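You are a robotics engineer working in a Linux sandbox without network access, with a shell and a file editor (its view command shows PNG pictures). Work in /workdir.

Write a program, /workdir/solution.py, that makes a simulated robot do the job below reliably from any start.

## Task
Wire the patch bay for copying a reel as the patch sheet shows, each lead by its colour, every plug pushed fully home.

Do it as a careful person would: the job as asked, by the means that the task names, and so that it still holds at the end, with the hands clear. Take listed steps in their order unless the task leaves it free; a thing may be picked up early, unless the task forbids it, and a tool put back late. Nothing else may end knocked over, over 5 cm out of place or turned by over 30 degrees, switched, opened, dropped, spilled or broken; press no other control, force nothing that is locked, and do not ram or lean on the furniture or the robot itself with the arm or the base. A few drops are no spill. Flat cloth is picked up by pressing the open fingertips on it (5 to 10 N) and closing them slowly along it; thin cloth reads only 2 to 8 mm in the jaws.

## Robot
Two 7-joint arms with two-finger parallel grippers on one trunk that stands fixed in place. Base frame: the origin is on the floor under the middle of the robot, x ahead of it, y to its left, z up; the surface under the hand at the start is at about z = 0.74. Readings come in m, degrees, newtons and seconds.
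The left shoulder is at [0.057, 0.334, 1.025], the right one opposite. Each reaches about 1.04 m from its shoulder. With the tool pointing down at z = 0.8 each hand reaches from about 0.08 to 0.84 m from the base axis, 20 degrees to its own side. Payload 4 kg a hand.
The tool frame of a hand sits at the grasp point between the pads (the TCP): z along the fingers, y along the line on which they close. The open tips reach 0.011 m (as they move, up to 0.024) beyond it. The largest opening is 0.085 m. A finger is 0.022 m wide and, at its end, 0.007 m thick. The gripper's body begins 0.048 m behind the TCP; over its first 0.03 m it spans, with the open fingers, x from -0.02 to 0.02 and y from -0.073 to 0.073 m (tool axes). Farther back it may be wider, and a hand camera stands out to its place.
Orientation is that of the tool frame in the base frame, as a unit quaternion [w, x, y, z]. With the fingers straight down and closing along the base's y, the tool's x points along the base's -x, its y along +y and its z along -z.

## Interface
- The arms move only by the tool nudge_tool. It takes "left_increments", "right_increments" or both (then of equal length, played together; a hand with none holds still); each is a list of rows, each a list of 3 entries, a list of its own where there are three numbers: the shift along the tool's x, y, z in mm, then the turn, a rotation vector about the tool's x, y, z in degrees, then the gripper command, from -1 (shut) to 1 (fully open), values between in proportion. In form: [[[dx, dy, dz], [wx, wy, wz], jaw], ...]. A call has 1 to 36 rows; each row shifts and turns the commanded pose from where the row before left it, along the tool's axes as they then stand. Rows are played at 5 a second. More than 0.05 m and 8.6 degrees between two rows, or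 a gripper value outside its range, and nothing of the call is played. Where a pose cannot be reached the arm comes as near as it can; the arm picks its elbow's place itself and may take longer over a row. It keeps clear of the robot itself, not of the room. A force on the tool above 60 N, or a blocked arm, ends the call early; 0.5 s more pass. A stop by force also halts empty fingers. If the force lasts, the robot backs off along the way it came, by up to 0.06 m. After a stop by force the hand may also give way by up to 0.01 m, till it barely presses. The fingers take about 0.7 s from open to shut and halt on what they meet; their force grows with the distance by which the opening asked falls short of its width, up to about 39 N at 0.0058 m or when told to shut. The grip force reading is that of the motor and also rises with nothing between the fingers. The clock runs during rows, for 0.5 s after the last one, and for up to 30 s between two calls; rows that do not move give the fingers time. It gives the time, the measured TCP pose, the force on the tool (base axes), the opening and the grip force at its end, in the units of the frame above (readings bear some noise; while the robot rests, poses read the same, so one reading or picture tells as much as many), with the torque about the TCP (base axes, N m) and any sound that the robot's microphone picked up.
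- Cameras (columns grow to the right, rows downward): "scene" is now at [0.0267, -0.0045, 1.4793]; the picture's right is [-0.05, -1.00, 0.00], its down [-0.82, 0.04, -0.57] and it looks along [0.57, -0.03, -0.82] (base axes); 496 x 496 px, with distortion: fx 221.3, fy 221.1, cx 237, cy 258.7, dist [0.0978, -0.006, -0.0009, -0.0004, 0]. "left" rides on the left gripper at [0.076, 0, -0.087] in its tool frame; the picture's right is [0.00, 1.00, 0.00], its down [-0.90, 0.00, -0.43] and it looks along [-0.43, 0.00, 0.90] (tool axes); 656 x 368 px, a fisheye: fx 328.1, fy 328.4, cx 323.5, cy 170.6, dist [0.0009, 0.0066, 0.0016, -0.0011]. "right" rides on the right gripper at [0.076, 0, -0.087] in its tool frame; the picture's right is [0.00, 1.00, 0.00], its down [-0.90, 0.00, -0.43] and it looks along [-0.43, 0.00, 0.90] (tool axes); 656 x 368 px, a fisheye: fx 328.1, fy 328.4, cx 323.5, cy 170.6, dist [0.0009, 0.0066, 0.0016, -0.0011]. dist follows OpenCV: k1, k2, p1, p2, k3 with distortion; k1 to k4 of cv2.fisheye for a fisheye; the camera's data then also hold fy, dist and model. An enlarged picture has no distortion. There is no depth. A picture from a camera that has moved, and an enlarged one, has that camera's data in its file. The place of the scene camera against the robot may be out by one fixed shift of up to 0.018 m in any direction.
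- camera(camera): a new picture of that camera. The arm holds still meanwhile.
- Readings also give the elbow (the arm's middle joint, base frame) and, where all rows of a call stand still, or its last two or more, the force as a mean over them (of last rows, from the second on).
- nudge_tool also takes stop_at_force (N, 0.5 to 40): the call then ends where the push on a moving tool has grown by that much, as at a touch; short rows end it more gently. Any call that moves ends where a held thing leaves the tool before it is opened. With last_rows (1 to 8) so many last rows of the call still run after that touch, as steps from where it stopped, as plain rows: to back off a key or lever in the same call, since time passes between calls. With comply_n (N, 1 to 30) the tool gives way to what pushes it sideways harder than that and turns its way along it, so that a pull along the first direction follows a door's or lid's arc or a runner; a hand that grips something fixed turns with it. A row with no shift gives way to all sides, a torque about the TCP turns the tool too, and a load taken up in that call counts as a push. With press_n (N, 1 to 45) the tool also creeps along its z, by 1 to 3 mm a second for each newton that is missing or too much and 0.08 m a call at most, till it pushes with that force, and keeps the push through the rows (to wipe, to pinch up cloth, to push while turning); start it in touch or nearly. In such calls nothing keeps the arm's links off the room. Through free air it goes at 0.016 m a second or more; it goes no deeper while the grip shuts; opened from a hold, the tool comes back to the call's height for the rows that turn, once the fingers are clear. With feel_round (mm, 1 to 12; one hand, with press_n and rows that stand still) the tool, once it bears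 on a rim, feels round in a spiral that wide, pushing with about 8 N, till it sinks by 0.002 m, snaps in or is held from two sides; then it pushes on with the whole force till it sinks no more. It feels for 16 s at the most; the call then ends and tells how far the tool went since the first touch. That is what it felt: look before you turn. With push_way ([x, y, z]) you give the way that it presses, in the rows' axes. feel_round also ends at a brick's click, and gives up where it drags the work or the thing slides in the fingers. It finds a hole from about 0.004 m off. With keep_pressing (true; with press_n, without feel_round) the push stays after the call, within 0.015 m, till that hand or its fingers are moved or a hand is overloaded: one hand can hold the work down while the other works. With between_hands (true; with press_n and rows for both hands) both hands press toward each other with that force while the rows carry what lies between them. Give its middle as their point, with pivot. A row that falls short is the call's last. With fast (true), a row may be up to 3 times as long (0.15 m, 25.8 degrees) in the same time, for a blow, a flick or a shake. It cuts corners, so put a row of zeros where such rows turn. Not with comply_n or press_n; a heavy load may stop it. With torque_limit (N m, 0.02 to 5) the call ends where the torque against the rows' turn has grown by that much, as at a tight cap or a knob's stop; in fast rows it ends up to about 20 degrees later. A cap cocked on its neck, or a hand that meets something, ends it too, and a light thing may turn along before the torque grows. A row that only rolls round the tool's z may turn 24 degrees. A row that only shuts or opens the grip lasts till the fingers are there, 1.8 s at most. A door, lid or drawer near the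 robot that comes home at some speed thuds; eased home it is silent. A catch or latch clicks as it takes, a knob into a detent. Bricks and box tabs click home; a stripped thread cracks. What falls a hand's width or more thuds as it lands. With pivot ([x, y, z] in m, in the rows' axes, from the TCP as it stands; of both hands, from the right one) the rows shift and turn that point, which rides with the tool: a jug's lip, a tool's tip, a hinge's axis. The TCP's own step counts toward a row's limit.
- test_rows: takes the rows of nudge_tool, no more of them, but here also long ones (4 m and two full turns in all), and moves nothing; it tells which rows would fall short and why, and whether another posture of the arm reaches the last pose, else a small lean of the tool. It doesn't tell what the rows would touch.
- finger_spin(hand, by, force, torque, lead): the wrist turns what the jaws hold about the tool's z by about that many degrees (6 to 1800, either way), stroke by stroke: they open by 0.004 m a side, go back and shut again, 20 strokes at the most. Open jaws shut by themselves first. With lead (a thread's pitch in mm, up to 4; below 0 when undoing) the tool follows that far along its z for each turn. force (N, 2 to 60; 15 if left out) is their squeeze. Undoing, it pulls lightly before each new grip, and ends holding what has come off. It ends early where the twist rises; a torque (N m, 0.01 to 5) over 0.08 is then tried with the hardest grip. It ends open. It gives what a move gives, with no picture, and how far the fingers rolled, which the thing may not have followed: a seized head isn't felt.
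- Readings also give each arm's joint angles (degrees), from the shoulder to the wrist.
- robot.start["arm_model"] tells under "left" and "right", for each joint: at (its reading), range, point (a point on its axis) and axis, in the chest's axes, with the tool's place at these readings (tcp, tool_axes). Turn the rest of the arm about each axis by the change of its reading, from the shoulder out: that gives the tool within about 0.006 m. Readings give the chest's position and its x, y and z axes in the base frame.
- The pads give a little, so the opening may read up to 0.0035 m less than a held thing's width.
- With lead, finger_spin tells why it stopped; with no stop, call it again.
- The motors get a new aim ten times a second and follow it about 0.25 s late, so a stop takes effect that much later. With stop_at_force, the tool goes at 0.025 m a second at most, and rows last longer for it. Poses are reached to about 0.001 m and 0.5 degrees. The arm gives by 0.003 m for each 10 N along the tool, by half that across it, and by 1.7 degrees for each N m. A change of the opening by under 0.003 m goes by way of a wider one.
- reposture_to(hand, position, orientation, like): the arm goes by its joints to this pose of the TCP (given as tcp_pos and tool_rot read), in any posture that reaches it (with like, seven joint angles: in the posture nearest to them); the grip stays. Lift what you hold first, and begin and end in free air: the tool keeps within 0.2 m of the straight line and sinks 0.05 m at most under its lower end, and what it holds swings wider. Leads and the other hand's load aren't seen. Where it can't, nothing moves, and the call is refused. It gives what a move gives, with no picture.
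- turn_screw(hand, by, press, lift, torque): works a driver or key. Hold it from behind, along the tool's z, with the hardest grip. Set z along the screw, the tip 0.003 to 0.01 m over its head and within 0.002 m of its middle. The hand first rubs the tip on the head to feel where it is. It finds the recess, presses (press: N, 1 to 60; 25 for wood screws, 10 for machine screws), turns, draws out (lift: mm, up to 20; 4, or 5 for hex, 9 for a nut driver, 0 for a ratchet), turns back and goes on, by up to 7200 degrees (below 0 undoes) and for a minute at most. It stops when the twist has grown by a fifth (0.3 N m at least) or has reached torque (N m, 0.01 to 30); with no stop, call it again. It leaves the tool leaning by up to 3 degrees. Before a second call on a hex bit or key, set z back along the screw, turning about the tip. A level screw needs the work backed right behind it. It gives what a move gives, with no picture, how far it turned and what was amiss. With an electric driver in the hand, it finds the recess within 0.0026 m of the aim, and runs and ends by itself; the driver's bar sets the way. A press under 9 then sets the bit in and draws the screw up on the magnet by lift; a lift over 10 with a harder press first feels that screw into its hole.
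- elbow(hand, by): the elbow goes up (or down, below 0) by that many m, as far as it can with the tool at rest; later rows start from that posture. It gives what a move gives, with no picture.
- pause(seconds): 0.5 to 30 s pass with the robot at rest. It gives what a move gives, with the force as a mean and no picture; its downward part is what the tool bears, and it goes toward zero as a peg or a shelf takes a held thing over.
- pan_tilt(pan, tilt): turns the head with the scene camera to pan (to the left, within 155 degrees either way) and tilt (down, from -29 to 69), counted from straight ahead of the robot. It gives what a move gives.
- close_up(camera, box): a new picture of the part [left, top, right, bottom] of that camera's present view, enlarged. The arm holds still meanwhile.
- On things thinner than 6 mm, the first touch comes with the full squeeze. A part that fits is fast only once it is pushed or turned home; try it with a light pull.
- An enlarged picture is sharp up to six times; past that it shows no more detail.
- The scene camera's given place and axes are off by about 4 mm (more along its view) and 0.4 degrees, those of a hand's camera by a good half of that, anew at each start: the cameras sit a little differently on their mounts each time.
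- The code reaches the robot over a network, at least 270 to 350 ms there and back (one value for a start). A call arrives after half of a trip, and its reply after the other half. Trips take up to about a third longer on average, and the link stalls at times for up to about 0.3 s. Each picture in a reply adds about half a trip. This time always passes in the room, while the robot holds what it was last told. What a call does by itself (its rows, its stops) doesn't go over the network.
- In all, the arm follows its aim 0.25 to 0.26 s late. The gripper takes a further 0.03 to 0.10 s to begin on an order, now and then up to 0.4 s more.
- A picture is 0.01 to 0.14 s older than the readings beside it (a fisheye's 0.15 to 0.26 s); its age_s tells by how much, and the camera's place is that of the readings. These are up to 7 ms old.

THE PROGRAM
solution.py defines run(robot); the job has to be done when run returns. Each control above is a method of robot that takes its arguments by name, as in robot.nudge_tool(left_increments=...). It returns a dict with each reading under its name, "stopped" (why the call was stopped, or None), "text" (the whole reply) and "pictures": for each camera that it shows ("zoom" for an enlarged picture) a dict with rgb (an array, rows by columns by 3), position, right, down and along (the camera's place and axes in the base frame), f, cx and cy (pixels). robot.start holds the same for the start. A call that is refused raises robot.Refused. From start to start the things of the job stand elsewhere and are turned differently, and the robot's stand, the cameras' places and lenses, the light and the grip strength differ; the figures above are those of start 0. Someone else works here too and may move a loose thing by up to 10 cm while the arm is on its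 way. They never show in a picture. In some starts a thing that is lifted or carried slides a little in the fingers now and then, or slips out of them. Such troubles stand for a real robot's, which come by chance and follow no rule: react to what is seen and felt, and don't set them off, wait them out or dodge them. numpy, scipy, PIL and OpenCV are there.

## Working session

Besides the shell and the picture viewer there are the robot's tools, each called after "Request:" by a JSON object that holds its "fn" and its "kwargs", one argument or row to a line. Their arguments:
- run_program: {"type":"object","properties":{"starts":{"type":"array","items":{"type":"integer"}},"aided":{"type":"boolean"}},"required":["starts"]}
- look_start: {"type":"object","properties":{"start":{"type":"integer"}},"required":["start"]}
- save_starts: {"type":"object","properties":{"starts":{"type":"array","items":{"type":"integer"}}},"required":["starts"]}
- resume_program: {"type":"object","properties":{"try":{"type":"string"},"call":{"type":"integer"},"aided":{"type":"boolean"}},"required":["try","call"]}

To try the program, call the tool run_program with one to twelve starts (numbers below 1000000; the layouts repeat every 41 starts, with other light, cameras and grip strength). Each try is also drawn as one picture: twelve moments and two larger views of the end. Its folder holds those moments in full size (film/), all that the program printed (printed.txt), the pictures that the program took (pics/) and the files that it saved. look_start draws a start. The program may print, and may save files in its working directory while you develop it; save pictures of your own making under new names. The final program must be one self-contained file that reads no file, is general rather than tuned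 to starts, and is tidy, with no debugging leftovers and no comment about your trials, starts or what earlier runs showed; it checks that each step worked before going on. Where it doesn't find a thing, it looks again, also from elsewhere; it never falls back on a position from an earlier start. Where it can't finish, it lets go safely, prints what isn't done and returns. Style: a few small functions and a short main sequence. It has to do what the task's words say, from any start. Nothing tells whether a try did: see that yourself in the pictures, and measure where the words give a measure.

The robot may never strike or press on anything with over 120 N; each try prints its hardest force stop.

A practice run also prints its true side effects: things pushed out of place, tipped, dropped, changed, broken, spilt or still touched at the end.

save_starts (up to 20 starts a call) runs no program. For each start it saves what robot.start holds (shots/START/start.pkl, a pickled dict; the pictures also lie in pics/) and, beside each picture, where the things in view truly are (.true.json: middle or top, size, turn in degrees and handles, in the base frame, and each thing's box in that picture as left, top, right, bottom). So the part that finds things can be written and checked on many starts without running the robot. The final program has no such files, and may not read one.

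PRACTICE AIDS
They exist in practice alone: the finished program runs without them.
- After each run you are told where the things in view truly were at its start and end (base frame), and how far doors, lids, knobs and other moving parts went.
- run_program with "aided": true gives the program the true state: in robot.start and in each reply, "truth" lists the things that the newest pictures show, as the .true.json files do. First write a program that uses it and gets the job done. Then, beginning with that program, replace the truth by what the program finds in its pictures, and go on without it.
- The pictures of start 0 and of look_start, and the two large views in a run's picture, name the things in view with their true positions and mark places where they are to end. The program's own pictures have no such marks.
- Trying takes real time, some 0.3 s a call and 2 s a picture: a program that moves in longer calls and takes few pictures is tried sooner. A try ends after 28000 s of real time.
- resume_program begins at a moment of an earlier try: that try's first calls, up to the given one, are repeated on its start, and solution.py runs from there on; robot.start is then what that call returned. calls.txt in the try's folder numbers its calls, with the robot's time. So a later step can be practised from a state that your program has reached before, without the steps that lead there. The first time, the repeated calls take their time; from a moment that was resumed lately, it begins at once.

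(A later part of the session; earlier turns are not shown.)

```bash
cd /workdir && wc -l src/*.py && cat src/a_head.py && cat src/c_robot.py
```

```text
  154 src/a_head.py
  277 src/b_vision.py
  166 src/c_robot.py
   81 src/d_plan.py
  485 src/e_job.py
 1163 total
"""Wire the patch bay as the patch sheet shows.

A lead's first plug is gripped at a slant and pushed into the far row, while its second plug
is laid down in front of the bay. That one is gripped from above and pushed into the near row
with the hand almost level. Lengths are in metres and angles in degrees.
"""
from collections import namedtuple
from contextlib import suppress
from itertools import product

import cv2
import numpy as np
from scipy.ndimage import map_coordinates
from scipy.optimize import least_squares, minimize
from scipy.spatial.transform import Rotation

TABLE_Z = 0.74
UP = np.array([0.0, 0.0, 1.0])

# The bay: its height, the spacing of its sockets, and the radius of the ring round each.
BAY_HEIGHT, COLUMN_GAP, ROW_GAP, RING = 0.05, 0.047, 0.060, 0.009
SOCKETS = np.array([[(0.5 - row) * ROW_GAP, (2.5 - column) * COLUMN_GAP, 0.0]
                    for row in range(2) for column in range(6)])
BAY_OUTLINE = ((-0.075, 0.075), (-0.150, 0.168))

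# A plug: the lengths of its pin, barrel and strain relief, and its radii.
PIN, BARREL, RELIEF = 0.030, 0.034, 0.012
PIN_RADIUS, BARREL_RADIUS, CORD_RADIUS = 0.0031, 0.0075, 0.0023

# The sheet: its size and lean, and its diagram's width and lower and upper edge.
SHEET_WIDTH, SHEET_HEIGHT, SHEET_LEAN = 0.42, 0.297, 30.0
DIAGRAM = (0.395, 0.116, 0.262)

# Each lead's log(red/green) and log(blue/green) against the grey of the table.
HUES = {"red": (1.1, -0.1), "blue": (-0.37, 0.44), "yellow": (0.10, -0.75),
        "green": (-0.52, -0.41), "white": (0.0, 0.0)}

# The robot: its jaws' opening, a height above all on the table, and an arm's joints at rest.
FULL_OPENING, CLEAR_Z = 0.085, TABLE_Z + 0.36
REST_JOINTS = [-88, 23, -65, 85, 3, 93, 113]
SHOULDER, HAND_LENGTH, WRIST_SPAN = np.array([0.057, 0.334, 1.025]), 0.31, (0.30, 0.732)

# The hand's headings, dips and distances for its first looks at the bay.
CALIBRATION_VIEWS = [(10, 45, 0.27), (90, 65, 0.31), (70, 60, 0.23), (180, 115, 0.28), (180, 115, 0.20)]

# The hand's tilts against a plug, below zero with the camera on the side of the cord. The slant
# suits every socket, the steep ones only the near row.
SLANT, STEEP = 30, (-78, -68, -58)

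# Where, from the barrel's middle, a plug can be gripped: on the barrel, the pin or the strain relief.
ON_BARREL, ON_PIN, ON_RELIEF = 0.0, 0.035, -0.031

# How far behind the bay's middle the hands may go; the stands are beyond that.
REAR = 0.14

# The strip of table in front of the bay, and the way over it (to the side of the socket,
# height) on which a hanging lead lays its lower plug down.
STRIP = -0.185
LAYING = [(0.13, 0.485), (0.13, 0.42), (0.07, 0.39), (0.01, 0.32), (-0.01, 0.24)]

# Where, from the bay, a hand looks for lost plugs, and how many setbacks a lead may have.
SEARCH_PLACES = [(x, y) for y in (0.3, 0.18, 0.42, 0.06) for x in (-0.17, -0.05, 0.07)]
PATIENCE = 15

# Where a pin feels for its socket.
PECKS = [(a * 0.0018, 0.0, 0.0) for a in (0, 1, -1, 2, -2, 3, -3, 4, -4)]
PECKS[3:3] = [(0.0, 0.0015, 0.0), (0.0, -0.0015, 0.0)]

# The ways in which a pin sweeps cords off its socket, from straight out of the bay's row.
SWEEPS = [0, 35, -35, 0, 45, -45, 20, -20]

Target = namedtuple("Target", "socket heading")


class Plug(namedtuple("Plug", "centre axis score")):
    """The middle of a plug's barrel, the way its pin points, and how well it was seen."""

    @property
    def heading(self):
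        return np.degrees(np.arctan2(self.axis[1], self.axis[0]))

    @property
    def dip(self):
        return np.degrees(np.arcsin(-self.axis[2]))

    @property
    def tip(self):
        return self.centre + (BARREL / 2 + PIN) * self.axis


class Pose(namedtuple("Pose", "position heading dip bank", defaults=[0.0])):
    """A pose of the tool. It points along direction(heading, dip), with the camera on top at
    dip 0 and on the side of the heading at dip 90, and is then banked about the heading."""

    LEVEL = np.array([[0, 0, 1], [0, -1, 0], [1, 0, 0]])

    @classmethod
    def of(cls, position, axes):
        heading, bank, dip = Rotation.from_matrix(axes @ cls.LEVEL).as_euler("ZXY", degrees=True)
        return cls(position, heading, dip, bank)

    @property
    def axes(self):
        turn = Rotation.from_euler("ZXY", [self.heading, self.bank, self.dip], degrees=True)
        return turn.as_matrix() @ self.LEVEL

    def shifted(self, shift):
        return self._replace(position=self.position + shift)

    def raised(self, height):
        return self.shifted(height * UP)

    def withdrawn(self, distance):
        return self.shifted(-distance * self.axes[:, 2])


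class Trouble(Exception):
    """A step did not work out."""


def turn_z(angle):
    c, s = np.cos(np.radians(angle)), np.sin(np.radians(angle))
    return np.array([[c, -s, 0.0], [s, c, 0.0], [0.0, 0.0, 1.0]])


def direction(heading, dip=0.0):
    """The unit vector at a heading about z, pointing below the horizontal by dip."""
    h, d = np.broadcast_arrays(np.radians(heading), np.radians(dip))
    return np.stack([np.cos(h) * np.cos(d), np.sin(h) * np.cos(d), -np.sin(d)], axis=-1)


def wrap(angle):
    return (angle + 180) % 360 - 180


def unit(vector):
    return vector / np.maximum(np.linalg.norm(vector, axis=-1, keepdims=True), 1e-9)


def lattice(xs, ys, zs):
    return np.stack(np.meshgrid(xs, ys, zs), axis=-1).reshape(-1, 3)


class Place:
    """Where an upright thing stands and how it is turned."""

    def __init__(self, x, y, z, turn):
        self.origin, self.turn, self.axes = np.array([x, y, z]), turn, turn_z(turn)

    def to_base(self, points):
        return self.origin + np.asarray(points) @ self.axes.T

    def to_own(self, points):
        return (np.asarray(points) - self.origin) @ self.axes


# ---------------------------------------------------------------- the robot

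class Camera:
    """One of the robot's cameras, with what has been learnt about its mount and colour cast."""

    def __init__(self, robot, name):
        self.robot, self.name = robot, name
        self.correction, self.grey = np.zeros(6), np.zeros(2)
        self.refresh()

    def refresh(self):
        self.lens = self.robot.camera(camera=self.name)["pictures"][self.name]
        self.position = self.lens["position"]
        self.axes = np.column_stack([self.lens[k] for k in ("right", "down", "along")])

    def look(self, point, radius):
        """An enlarged view of what lies within that radius of the point."""
        lens, (height, width) = self.lens, self.lens["rgb"].shape[:2]
        seen = (point - self.position) @ self.axes + radius * direction([45, 135, 225, 315]) * 2 ** 0.5
        off = np.linalg.norm(seen[:, :2], axis=1)
        angle = np.arctan2(off, seen[:, 2])
        if lens.get("model") != "fisheye":
            angle = np.tan(np.minimum(angle, 1.1))
        pixels = [lens["cx"], lens["cy"]] + (lens["f"] * angle / off)[:, None] * seen[:, :2]
        low = np.clip(pixels.min(axis=0), 0, [width - 40, height - 40])
        high = np.clip(pixels.max(axis=0), low + 40, [width, height])
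        reply = self.robot.close_up(camera=self.name, box=[int(v) for v in (*low, *high)])
        return View(reply["pictures"]["zoom"], self.correction, self.grey)


class Hand:
    """One arm with its gripper and camera."""

    def __init__(self, robot, side):
        self.robot, self.side, self.sign = robot, side, 1 if side == "left" else -1
        self.reading, self.sounds = robot.pause(seconds=0.5), ""
        self.opening, self.parked = self.read("gripper_width"), False
        self.camera, self.bay, self.hold, self.offset = Camera(robot, side), None, None, 0.0
        pose = self.pose()
        self.mount = (self.camera.position - pose.position) @ pose.axes, pose.axes.T @ self.camera.axes

    def read(self, name):
        return self.reading[f"{self.side}_{name}"]

    def pose(self):
        """The pose of the point midway between the pads."""
        w, x, y, z = self.read("tool_rot")
        axes = Rotation.from_quat([x, y, z, w]).as_matrix()
        return Pose.of(self.read("tcp_pos") + self.offset * axes[:, 1], axes)

    def height(self):
        return self.pose().position[2]

    def holds(self):
        return self.opening == 0 and self.read("gripper_width") > 0.002

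    def jaw(self):
        return float(np.clip(2 * self.opening / FULL_OPENING - 1, -1, 1))

    def between(self, poses, step, turn):
        """Poses at most that far apart on the way from the first of these through the others,
        with the headings kept within the turn that the wrist can cover."""
        middle = -40 * self.sign
        stations = [np.r_[pose.position, middle + wrap(pose.heading - middle), pose.dip, pose.bank] for pose in poses]
        for start, change in zip(stations, np.diff(stations, axis=0)):
            count = int(max(np.linalg.norm(change[:3]) / step, np.abs(change[3:]).sum() / turn)) + 1
            for station in start + np.arange(1, count + 1)[:, None] / count * change:
                yield Pose(station[:3], *station[3:])

    def rows(self, poses, step, turn=8.4):
        last, rows = self.pose(), []
        for pose in self.between([last, *poses], step, turn):
            axes = last.axes
            spin = Rotation.from_matrix(axes.T @ pose.axes).as_rotvec(degrees=True)
            rows.append([(1000 * (pose.position - last.position) @ axes).tolist(), spin.tolist(), self.jaw()])
            last = pose
        return rows

    def spans(self, *poses):
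        """Whether, all along the way, the wrist is neither too near to the shoulder nor too far from it."""
        shoulder = SHOULDER * [1, self.sign, 1]
        return all(WRIST_SPAN[0] < np.linalg.norm(pose.withdrawn(HAND_LENGTH).position - shoulder) < WRIST_SPAN[1]
                   for pose in (poses[0], *self.between(poses, 0.1, 30)))

    def reaches(self, *poses):
        rows = {f"{self.side}_increments": self.rows(poses, 0.3, 90)}
        with suppress(self.robot.Refused):
            return self.spans(*poses) and "short" not in self.robot.test_rows(**rows)["text"]
        return False

    def play(self, rows, **stops):
        """Play the rows; tells whether they were stopped."""
        self.parked = False
        for first in range(0, len(rows), 36):
            self.reading = self.robot.nudge_tool(**{f"{self.side}_increments": rows[first:first + 36]}, **stops)
            self.sounds += self.reading.get("heard") or ""
            if self.reading["stopped"]:
                return True
        return False

    def move(self, *poses, step=0.04, **stops):
        """Go through free air by way of the poses."""
        stopped = self.play(self.rows(poses, step), **stops)
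        if stopped or np.linalg.norm(self.pose().position - poses[-1].position) > 0.015:
            raise Trouble(f"the {self.side} hand did not get where it was sent")

    def carry(self, *poses):
        """Move slowly, and stop if a cord catches on something."""
        self.move(*poses, stop_at_force=6)

    def settle(self, pose):
        """Go to a pose near by and take out what error is left."""
        for _ in range(3):
            self.play(self.rows([pose], 0.02))
            if np.linalg.norm((self.pose().position - pose.position) * [1, 1, 0.5]) < 0.0005:
                break

    def press(self, rise, force):
        """Go up or down slowly until the push has grown by that force."""
        self.play(self.rows([self.pose().raised(rise)], 0.002), stop_at_force=force)

    def nudge(self, shift):
        self.play(self.rows([self.pose().shifted(shift)], 0.005))

    def lift_elbow(self):
        """Bring a low elbow up and away from the robot's mast."""
        rise = CLEAR_Z - self.read("elbow")[2]
        if rise > 0.02:
            with suppress(self.robot.Refused):
                self.reading = self.robot.elbow(hand=self.side, by=float(rise))

    def grip(self, opening):
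        """Set the jaws; gives the opening that they reach."""
        self.opening = opening
        self.play([[[0, 0, 0], [0, 0, 0], self.jaw()]])
        return self.read("gripper_width")

    def look(self, point, radius):
        pose, (place, axes) = self.pose(), self.mount
        self.camera.position, self.camera.axes = pose.position + pose.axes @ place, pose.axes @ axes
        return self.camera.look(point, radius)

    def viewpoint(self, point, heading, dip, distance):
        """The pose at which the camera faces the point from that distance."""
        pose, (place, axes) = Pose(point, heading, dip), self.mount
        return pose.shifted(-pose.axes @ (place + distance * axes[:, 2]))

    def park(self):
        """Go up and out to the side, where the head's camera sees past the arm."""
        if self.parked:
            return
        (x, y, z), heading, dip, _ = self.pose()
        self.opening = max(self.opening, 0.03)
        self.play(self.rows([Pose(np.array([min(x, 0.47), y, max(z, CLEAR_Z)]), heading, max(dip, 70))], 0.04))
        rest = Pose(np.array([0.35, 0.5 * self.sign, CLEAR_Z]), -90 * self.sign, 70)
        x, y, z, w = Rotation.from_matrix(rest.axes).as_quat()
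        for _ in range(2):
            try:
                self.reading = self.robot.reposture_to(hand=self.side, position=rest.position.tolist(),
                                                       orientation=[w, x, y, z], like=REST_JOINTS)
                break
            except self.robot.Refused:
                self.play(self.rows([rest], 0.04))
        self.parked = True
```

```bash
cd /workdir && cat src/d_plan.py
```

```text
# ---------------------------------------------------------------- grips

class Hold(namedtuple("Hold", "tilt tip")):
    """How a plug lies in the hand: the hand's tilt against it, and its tip in the tool's axes."""

    @classmethod
    def usual(cls, tilt, along=ON_BARREL):
        """The hold near the pads' ends that the fingertips get when they touch the table."""
        sin, cos, sign = abs(np.sin(np.radians(tilt))), np.cos(np.radians(tilt)), np.sign(tilt)
        ahead = 0.024 * cos + 0.011 * sin - 0.010 - along + BARREL / 2 + PIN
        below = 0.024 * sin + 0.011 * abs(cos) - BARREL_RADIUS
        return cls(tilt, np.array([sign * (ahead * sin - below * cos), 0.0, ahead * cos + below * sin]))

    def pose(self, point, heading, dip, bank=0.0):
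        """The hand's pose when the tip is at the point and the pin along direction(heading, dip)."""
        if self.tilt < 0:
            heading, dip = heading + 180, 180 - dip
        pose = Pose(point, heading, dip + self.tilt, bank)
        return pose.shifted(-pose.axes @ self.tip)


class Grip(namedtuple("Grip", "plug tilt along bank opening aside")):
    """A way to set the open fingers round a plug."""

    @property
    def hold(self):
        return Hold.usual(self.tilt, self.along)

    @property
    def pose(self):
        pose = self.hold.pose(self.plug.tip, self.plug.heading, self.plug.dip, self.bank)
        return pose.shifted(self.aside * pose.axes[:, 1])


def plug_balls(plug):
    """A plug and the start of its cord as balls (x, y, z, radius)."""
    parts = [(a, BARREL_RADIUS) for a in np.linspace(-0.013, 0.013, 7)]
    parts += [(BARREL / 2 + a, PIN_RADIUS) for a in np.linspace(0.004, PIN - 0.003, 6)]
    parts += [(-BARREL / 2 - a, 0.004 if a < RELIEF else CORD_RADIUS) for a in np.arange(0.004, 0.03, 0.005)]
    along, radius = np.array(parts).T
    return np.column_stack([plug.centre + along[:, None] * plug.axis, radius])


def balls(points, radius):
    return np.column_stack([points.reshape(-1, 3), np.full(points.size // 3, radius)])


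def clearance(pose, opening, obstacles):
    """The least distance between the hand and the balls."""
    pad = opening / 2
    boxes = np.array([[-0.011, pad, -0.013, 0.011, pad + 0.007, 0.024],      # pad
                      [-0.009, pad, -0.013, 0.009, pad + 0.013, 0.014],      # finger
                      [-0.015, pad, -0.024, 0.015, pad + 0.024, -0.012],     # knuckle
                      [-0.020, pad, -0.035, 0.020, pad + 0.036, -0.024],     # links
                      [-0.020, 0.0, -0.100, 0.020, 0.072, -0.035],           # body
                      [-0.055, 0.0, -0.122, 0.000, 0.020, -0.085],           # connector
                      [0.000, 0.0, -0.170, 0.100, 0.046, -0.084],            # cameras
                      [-0.048, 0.0, -0.360, 0.048, 0.048, -0.100]])          # wrist
    own = (obstacles[:, :3] - pose.position) @ pose.axes
    own[:, 1] = np.abs(own[:, 1])
    outside = np.maximum(boxes[:, None, :3] - own, own - boxes[:, None, 3:])
    return (np.linalg.norm(np.maximum(outside, 0), axis=2) - obstacles[:, 3]).min()


def roomiest(grip, obstacles):
    """The room for the hand, and the grip, with the opening and shift that leave the most."""
    obstacles = np.vstack([obstacles, plug_balls(grip.plug)])
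    jaws = [(0.022, 0.0), (0.020, 0.0), (0.020, 0.001), (0.020, -0.001)]
    if grip.along != ON_BARREL:
        jaws += [(0.020, 0.004), (0.020, -0.004), (0.015, 0.0), (0.015, 0.002), (0.015, -0.002)]
    grips = [grip._replace(opening=opening, aside=aside) for opening, aside in jaws]
    return max(((round(min(clearance(grip.pose, grip.opening, obstacles), 0.003), 4), grip) for grip in grips),
               key=lambda option: option[0])


def over(pose):
    """A pose well above this one, and nearer to the robot if this one is far off."""
    x, _, z = pose.position
    return pose.shifted([min(0.66 - x, 0.0), 0.0, np.clip(CLEAR_Z - z, 0.0, 0.13)])
```

```bash
cd /workdir && sed -n 1,260p src/e_job.py
```

```text
# ---------------------------------------------------------------- the job

class Job:
    """The robot, and what is known about the things on the table."""

    def __init__(self, robot):
        self.robot = robot
        self.hands = [Hand(robot, "left"), Hand(robot, "right")]
        self.filled, self.setbacks, self.misses = {}, dict.fromkeys(HUES, 0), []

    def park(self, but=None):
        for hand in self.hands:
            if hand is not but:
                hand.park()

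    def survey(self):
        """Find the bay, learn the cameras' mounts from it, and read the sheet."""
        self.park()
        self.robot.pan_tilt(pan=0, tilt=52)
        self.head = Camera(self.robot, "scene")
        for x, y in ((0.6, -0.02), (0.6, 0.25), (0.6, -0.3), (0.8, 0.0), (0.4, 0.0)):
            around = np.array([x, y, TABLE_Z + BAY_HEIGHT])
            view = self.head.look(around, 0.28)
            rough = find_bay(view, around, 0.3)
            if rough is not None:
                break
        else:
            raise Trouble("the patch bay is not in sight")
        self.head.grey = np.median(view.tones()[1], axis=(0, 1))
        for hand in self.hands:
            self.calibrate(hand, rough)
        self.bay = self.hands[0].bay
        self.level = self.bay.origin[2] - BAY_HEIGHT + BARREL_RADIUS
        spread = np.r_[[1e-5] * 4, [0.01] * 3, [0.005] * 3]
        self.head.correction = fit_bay_and_camera([(view.picture, ring_pixels(view, rough))], self.bay, spread)[1]
        for x, y, radius in ((0.16, -0.27, 0.33), (0.16, -0.1, 0.4), (0.16, 0.27, 0.33), (0.16, -0.4, 0.4)):
            found = read_sheet(self.head.look(self.bay.to_base([x, y, 0.08]), radius))
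            if found:
                self.sheet, self.wiring = found
                return
        raise Trouble("the patch sheet cannot be read")

    def calibrate(self, hand, bay):
        """Learn how the hand's camera is mounted, and where it sees the bay and the fingers."""
        spread, sightings = np.r_[0.02, 0.02, 1e-5, 3, [0.003] * 3, [0.005] * 3], []
        point = bay.to_base([-0.02, 0.07 * hand.sign, 0.0])
        hand.grip(FULL_OPENING)
        for heading, dip, distance in CALIBRATION_VIEWS:
            with suppress(Trouble):
                hand.move(hand.viewpoint(point, bay.turn - heading * hand.sign, dip, distance))
            view = hand.look(point, 0.15) if sightings else hand.look(bay.origin, 0.19)
            if not sightings:
                seen, hand.camera.grey = find_bay(view, bay.origin, 0.2) or bay, np.median(view.tones()[1], axis=(0, 1))
            rings = ring_pixels(view, seen)
            shows_both_ends = {0, 5} <= {socket % 6 for socket in rings}
            if len(rings) >= 4 and (sightings or shows_both_ends):
                sightings.append((view.picture, rings))
                seen, hand.camera.correction = fit_bay_and_camera(sightings, bay, spread)
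        if len(sightings) < 2:
            raise Trouble(f"the {hand.side} camera cannot make out the sockets")
        hand.grip(0.0)
        hand.bay, hand.offset = seen, slit_offset(hand.look(hand.pose().position, 0.03), hand.pose())
        hand.park()

    def seated(self, socket):
        return Plug(self.bay.to_base(SOCKETS[socket]) + BARREL / 2 * UP, -UP, 1.0)

    def empty_sockets(self, colour):
        return [socket for socket in self.wiring[colour] if socket not in self.filled]

    def half_done(self, colour):
        return len(self.empty_sockets(colour)) == 1

    def is_loose(self, plug, colour):
        """Whether what the head's camera sees is neither a seated plug nor behind the bay."""
        ray = unit(plug.centre - self.head.position)
        seated = [self.seated(k).centre for k in self.filled if self.filled[k] == colour]
        return (-0.3 < self.bay.to_own(plug.centre)[0] < REAR
                and all(np.linalg.norm(np.cross(p - plug.centre, ray)) > 0.014 for p in seated))

    def scan(self):
        """Note where the head's camera sees loose plugs."""
        self.park()
        self.loose = {colour: [] for colour in HUES}
        for y in (0.0, 0.33, -0.33):
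            point = self.bay.to_base([-0.07, y, -BAY_HEIGHT])
            view = self.head.look(point, 0.22)
            for colour in HUES:
                plugs = Search([view], colour, point).plugs([self.level], [0], 0.4)
                self.loose[colour] = distinct(self.loose[colour] + [p for p in plugs if self.is_loose(p, colour)])

    def rested(self, plug):
        """The plug as it must lie at its height: flat, or propped on its tip if it seems to be."""
        rise = plug.centre[2] - self.level
        if rise < 0.003:
            return Plug(plug.centre - rise * UP, direction(plug.heading), plug.score)
        dip = np.degrees(np.arcsin(min((rise + BARREL_RADIUS - PIN_RADIUS) / (BARREL / 2 + PIN), 1.0)))
        return plug._replace(axis=direction(plug.heading, dip)) if abs(dip - plug.dip) < 18 else plug

    def inspect(self, point):
        """Look at what lies round that point from two places, and note the plugs there."""
        x, y, _ = self.bay.to_own(point)
        below = self.bay.to_base([min(x + 0.03, REAR - 0.1), y, -BAY_HEIGHT])
        hand = max(self.hands, key=lambda hand: hand.sign * below[1])
        self.park(but=hand)
        hand.opening, views = FULL_OPENING, []
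        for shift in (0.0, -0.09):
            aim = np.r_[np.clip(below[0], 0.42, 0.68) + shift, below[1] + 0.015 * hand.sign, below[2]]
            pose = hand.viewpoint(aim, -90 * hand.sign, 65, 0.31)
            with suppress(Trouble):
                hand.move(*([pose.raised(0.1)] if hand.parked else []), pose)
            views.append(hand.look(point, 0.09))
        seen = {}
        for colour in HUES:
            search = Search(views, colour, point)
            plugs = search.plugs(self.level + np.arange(0, 0.11, 0.004), [-25, 0, 25, 50, 75], 0.55)
            seen[colour] = [plug for plug in map(search.refine, map(self.rested, plugs)) if plug.score > 0.65 and all(
                np.linalg.norm((self.seated(k).centre - plug.centre)[:2]) > 0.012 for k in self.filled)]
            afar = [plug for plug in self.loose[colour] if np.linalg.norm(plug.centre - point) > 0.06]
            self.loose[colour] = distinct(seen[colour] + afar)
        return seen

    def fixtures(self):
        """The bay, its plugs, the sheet and what stands behind them, as balls."""
        (front, back), (right, left) = BAY_OUTLINE
        bay = lattice(np.linspace(front + 0.004, back - 0.004, 16), np.linspace(right + 0.004, left - 0.004, 32),
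                      np.linspace(-0.044, -0.004, 5))
        rear = lattice([REAR + 0.005], np.arange(-0.7, 0.7, 0.025), np.arange(-0.04, 0.23, 0.025))
        sheet = on_sheet(self.sheet, np.linspace(-0.5, 0.5, 21)[:, None] * SHEET_WIDTH,
                         np.linspace(0, SHEET_HEIGHT, 15))
        return np.vstack([balls(self.bay.to_base(bay), 0.004), balls(self.bay.to_base(rear), 0.012),
                          balls(sheet, 0.015), *(plug_balls(self.seated(k)) for k in self.filled)])

    def grips(self, plug, ways):
        """The grips of those (tilt, along) that a hand can take, as (cost, hand, grip). Each costs
        more the tighter it is among loose plugs, and the more often it has failed."""
        fixtures = self.fixtures()
        others = [other for plugs in self.loose.values() for other in plugs
                  if other.score > 0.75 and np.linalg.norm(other.centre - plug.centre) > 0.01]
        obstacles = np.vstack([fixtures, *map(plug_balls, others)])
        for rank, (tilt, along) in enumerate(ways):
            for hand, bank in product(self.hands, (0, 7, -7) if plug.dip == 0 else (0,)):
                grip = Grip(plug, tilt, along, bank, 0.022, 0.0)
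                slant_suits = plug.dip == 0 and abs(wrap(plug.heading + 90 * hand.sign)) < 80
                if (slant_suits if tilt == SLANT else 45 < grip.pose.dip < 135) and hand.spans(over(grip.pose), grip.pose):
                    room, grip = roomiest(grip, obstacles)
                    misses = sum(np.linalg.norm(grip.pose.position - miss) < 0.008 for miss in self.misses)
                    cost = (0.2 * rank + abs(bank) / 5 + 400 * (0.003 - room) + 20 * (room < 0.0005) + 3 * misses
                            + 2 * (1 - plug.score) + plug.centre[0] - hand.sign * plug.centre[1])
                    if clearance(grip.pose, grip.opening, fixtures) > 0.001:
                        yield cost, hand, grip

    def mouth(self, hand, hold, target):
        """The pose that holds the pin's tip at the mouth of the socket."""
        return hold.pose(hand.bay.to_base(SOCKETS[target.socket]), target.heading, 90)

    def targets(self, hand, hold, socket):
        """The best sides from which the hand can push a plug into the socket, past the other plugs."""
        obstacles = np.vstack([np.zeros((1, 4)), *(plug_balls(self.seated(k)) for k in self.filled if k != socket)])
        options = []
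        for turn in range(-35, 36, 10):
            target = Target(socket, self.bay.turn + 180 - turn * hand.sign)
            mouth = self.mouth(hand, hold, target)
            room = min(clearance(mouth.raised(-PIN), 0.024, obstacles), 0.01)
            if room > 0.001 and hand.spans(mouth.raised(0.075), mouth.raised(-PIN)):
                options.append((abs(turn - 4) / 20000 - room, target))
        return [target for _, target in sorted(options)[:3:2]]

    def nearest_way(self, hand, start, way):
        """The way on from the start, shifted sideways as far as the hand's reach demands."""
        for shift in sorted(np.arange(-0.09, 0.2, 0.03), key=lambda shift: abs(shift - 0.001)):
            shifted = [pose.shifted([0.0, shift * hand.sign, 0.0]) for pose in way]
            if hand.spans(*start, *shifted):
                break
        return shifted

    def way_to_lay(self, hand, hold, start, y):
        """The poses that lift a lead by the held plug and lay its other plug down on the strip,
        to the hand's side of that y of the bay."""
        heading, dip = (-85, 0) if hold.tilt == SLANT else (-160, 30)
        heading = self.bay.turn + heading * hand.sign
        ahead = 0.08 * direction(heading) + (BARREL / 2 + PIN) * direction(heading, dip)
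        way = self.nearest_way(hand, [], [
            hold.pose(self.bay.to_base([STRIP, y + aside * hand.sign, height - BAY_HEIGHT]) + ahead, heading, dip)
            for aside, height in LAYING])
        return [over(start), way[0].shifted([0.0, start.position[1] - way[0].position[1], 0.0]), *way]

    def way_to_socket(self, hand, hold, start, target):
        """The poses that stand the held plug upright over its socket; on the way to the far row
        the lead's other plug is laid down."""
        y = SOCKETS[target.socket][1]
        way = self.way_to_lay(hand, hold, start, y) if target.socket < 6 else [start.raised(0.1)]
        front = hold.pose(self.bay.to_base([STRIP + 0.03, y, 0.09]), target.heading, 90 if hold.tilt == SLANT else 40)
        return way + self.nearest_way(hand, way[-1:], [front]) + [self.mouth(hand, hold, target).raised(0.075)]

    def options(self, colour, plugs):
        """What a hand might do with one of the plugs, as (cost, hand, grip, socket); with no
        socket, the plug is only moved to a better place."""
        tilts = (*STEEP, SLANT) if self.half_done(colour) else (SLANT,)
        for plug in plugs:
            for cost, hand, grip in self.grips(plug, [(tilt, ON_BARREL) for tilt in tilts]):
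                if cost < 20:
                    yield cost, hand, grip, self.empty_sockets(colour)[0]
            upright = np.clip(80 - plug.dip, 50, 110)
            ways = [(SLANT, ON_BARREL), *product((upright, -upright), (ON_BARREL, ON_PIN, ON_RELIEF))]
            for cost, hand, grip in self.grips(plug, ways):
                yield cost + 6, hand, grip, None

    def plan(self, colour, plugs, limit):
        """The cheapest (hand, grip, target) under the limit that the arm can carry out, or None."""
        options = sorted(self.options(colour, plugs), key=lambda option: option[0])
        print("  options", [f"{c:.1f} {h.side[0]} t{g.tilt:.0f} a{g.along} b{g.bank} {k}" for c, h, g, k in options[:8]])
        for cost, hand, grip, socket in options:
            way = [over(grip.pose), grip.pose]
            targets = [None] if socket is None else self.targets(hand, grip.hold, socket)
            if cost < limit and targets and hand.reaches(*way):
                for target in targets:
                    if target is None or hand.reaches(*way, *self.way_to_socket(hand, grip.hold, grip.pose, target),
                                                      self.mouth(hand, grip.hold, target).raised(-PIN)):
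                        return hand, grip, target
        return None

    def search(self, colour):
        """Look over the table with the hands' cameras until a plug of that colour shows."""
        for sign, (x, y) in product((1, -1), SEARCH_PLACES):
            if self.inspect(self.bay.to_base([x, y * sign, -BAY_HEIGHT]))[colour]:
                return

    def find(self, colour, limit):
        """A plan for a loose plug of that colour, or None."""
        wanted = len(self.empty_sockets(colour))
        if self.setbacks[colour] >= 3 and wanted == 2 and len(self.loose[colour]) < 2:
            self.search(colour)
        looked, plugs = [], []
        for rough in self.loose[colour][:3]:
            if len(plugs) < wanted and all(np.linalg.norm(rough.centre - point) > 0.05 for point in looked):
                looked.append(rough.centre)
                plugs = distinct(plugs + self.inspect(rough.centre)[colour])
        return self.plan(colour, plugs[:wanted], limit)

    def take(self, hand, grip, colour):
        """Go down to the plug, see that it is still there, and grip it."""
        self.park(but=hand)
        hand.opening = grip.opening + 0.015
        hand.move(over(grip.pose), grip.pose.raised(0.045))
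        now = Search([hand.look(grip.plug.centre, 0.05)], colour, grip.plug.centre).refine(grip.plug)
        print("  relook", round(now.score, 2), 1000 * (now.centre - grip.plug.centre), wrap(now.heading - grip.plug.heading))
        if now.score < 0.5 or np.linalg.norm(now.centre - grip.plug.centre) > 0.005:
            raise Trouble(f"the {colour} plug has moved")
        if now.dip == 0 and now.score > 0.8:
            grip = grip._replace(plug=now)
        hand.opening = grip.opening
        hand.settle(grip.pose.raised(0.018))
        hand.press(-0.021 if now.dip == 0 else -0.019, 3)
        width, pose = hand.grip(0.0), hand.pose()
        if not (0.012 if grip.along == ON_BARREL else 0.003) < width < 0.0165:
            hand.grip(grip.opening + 0.004)
            raise Trouble(f"the {hand.side} hand has no clean grip on the {colour} plug")
```

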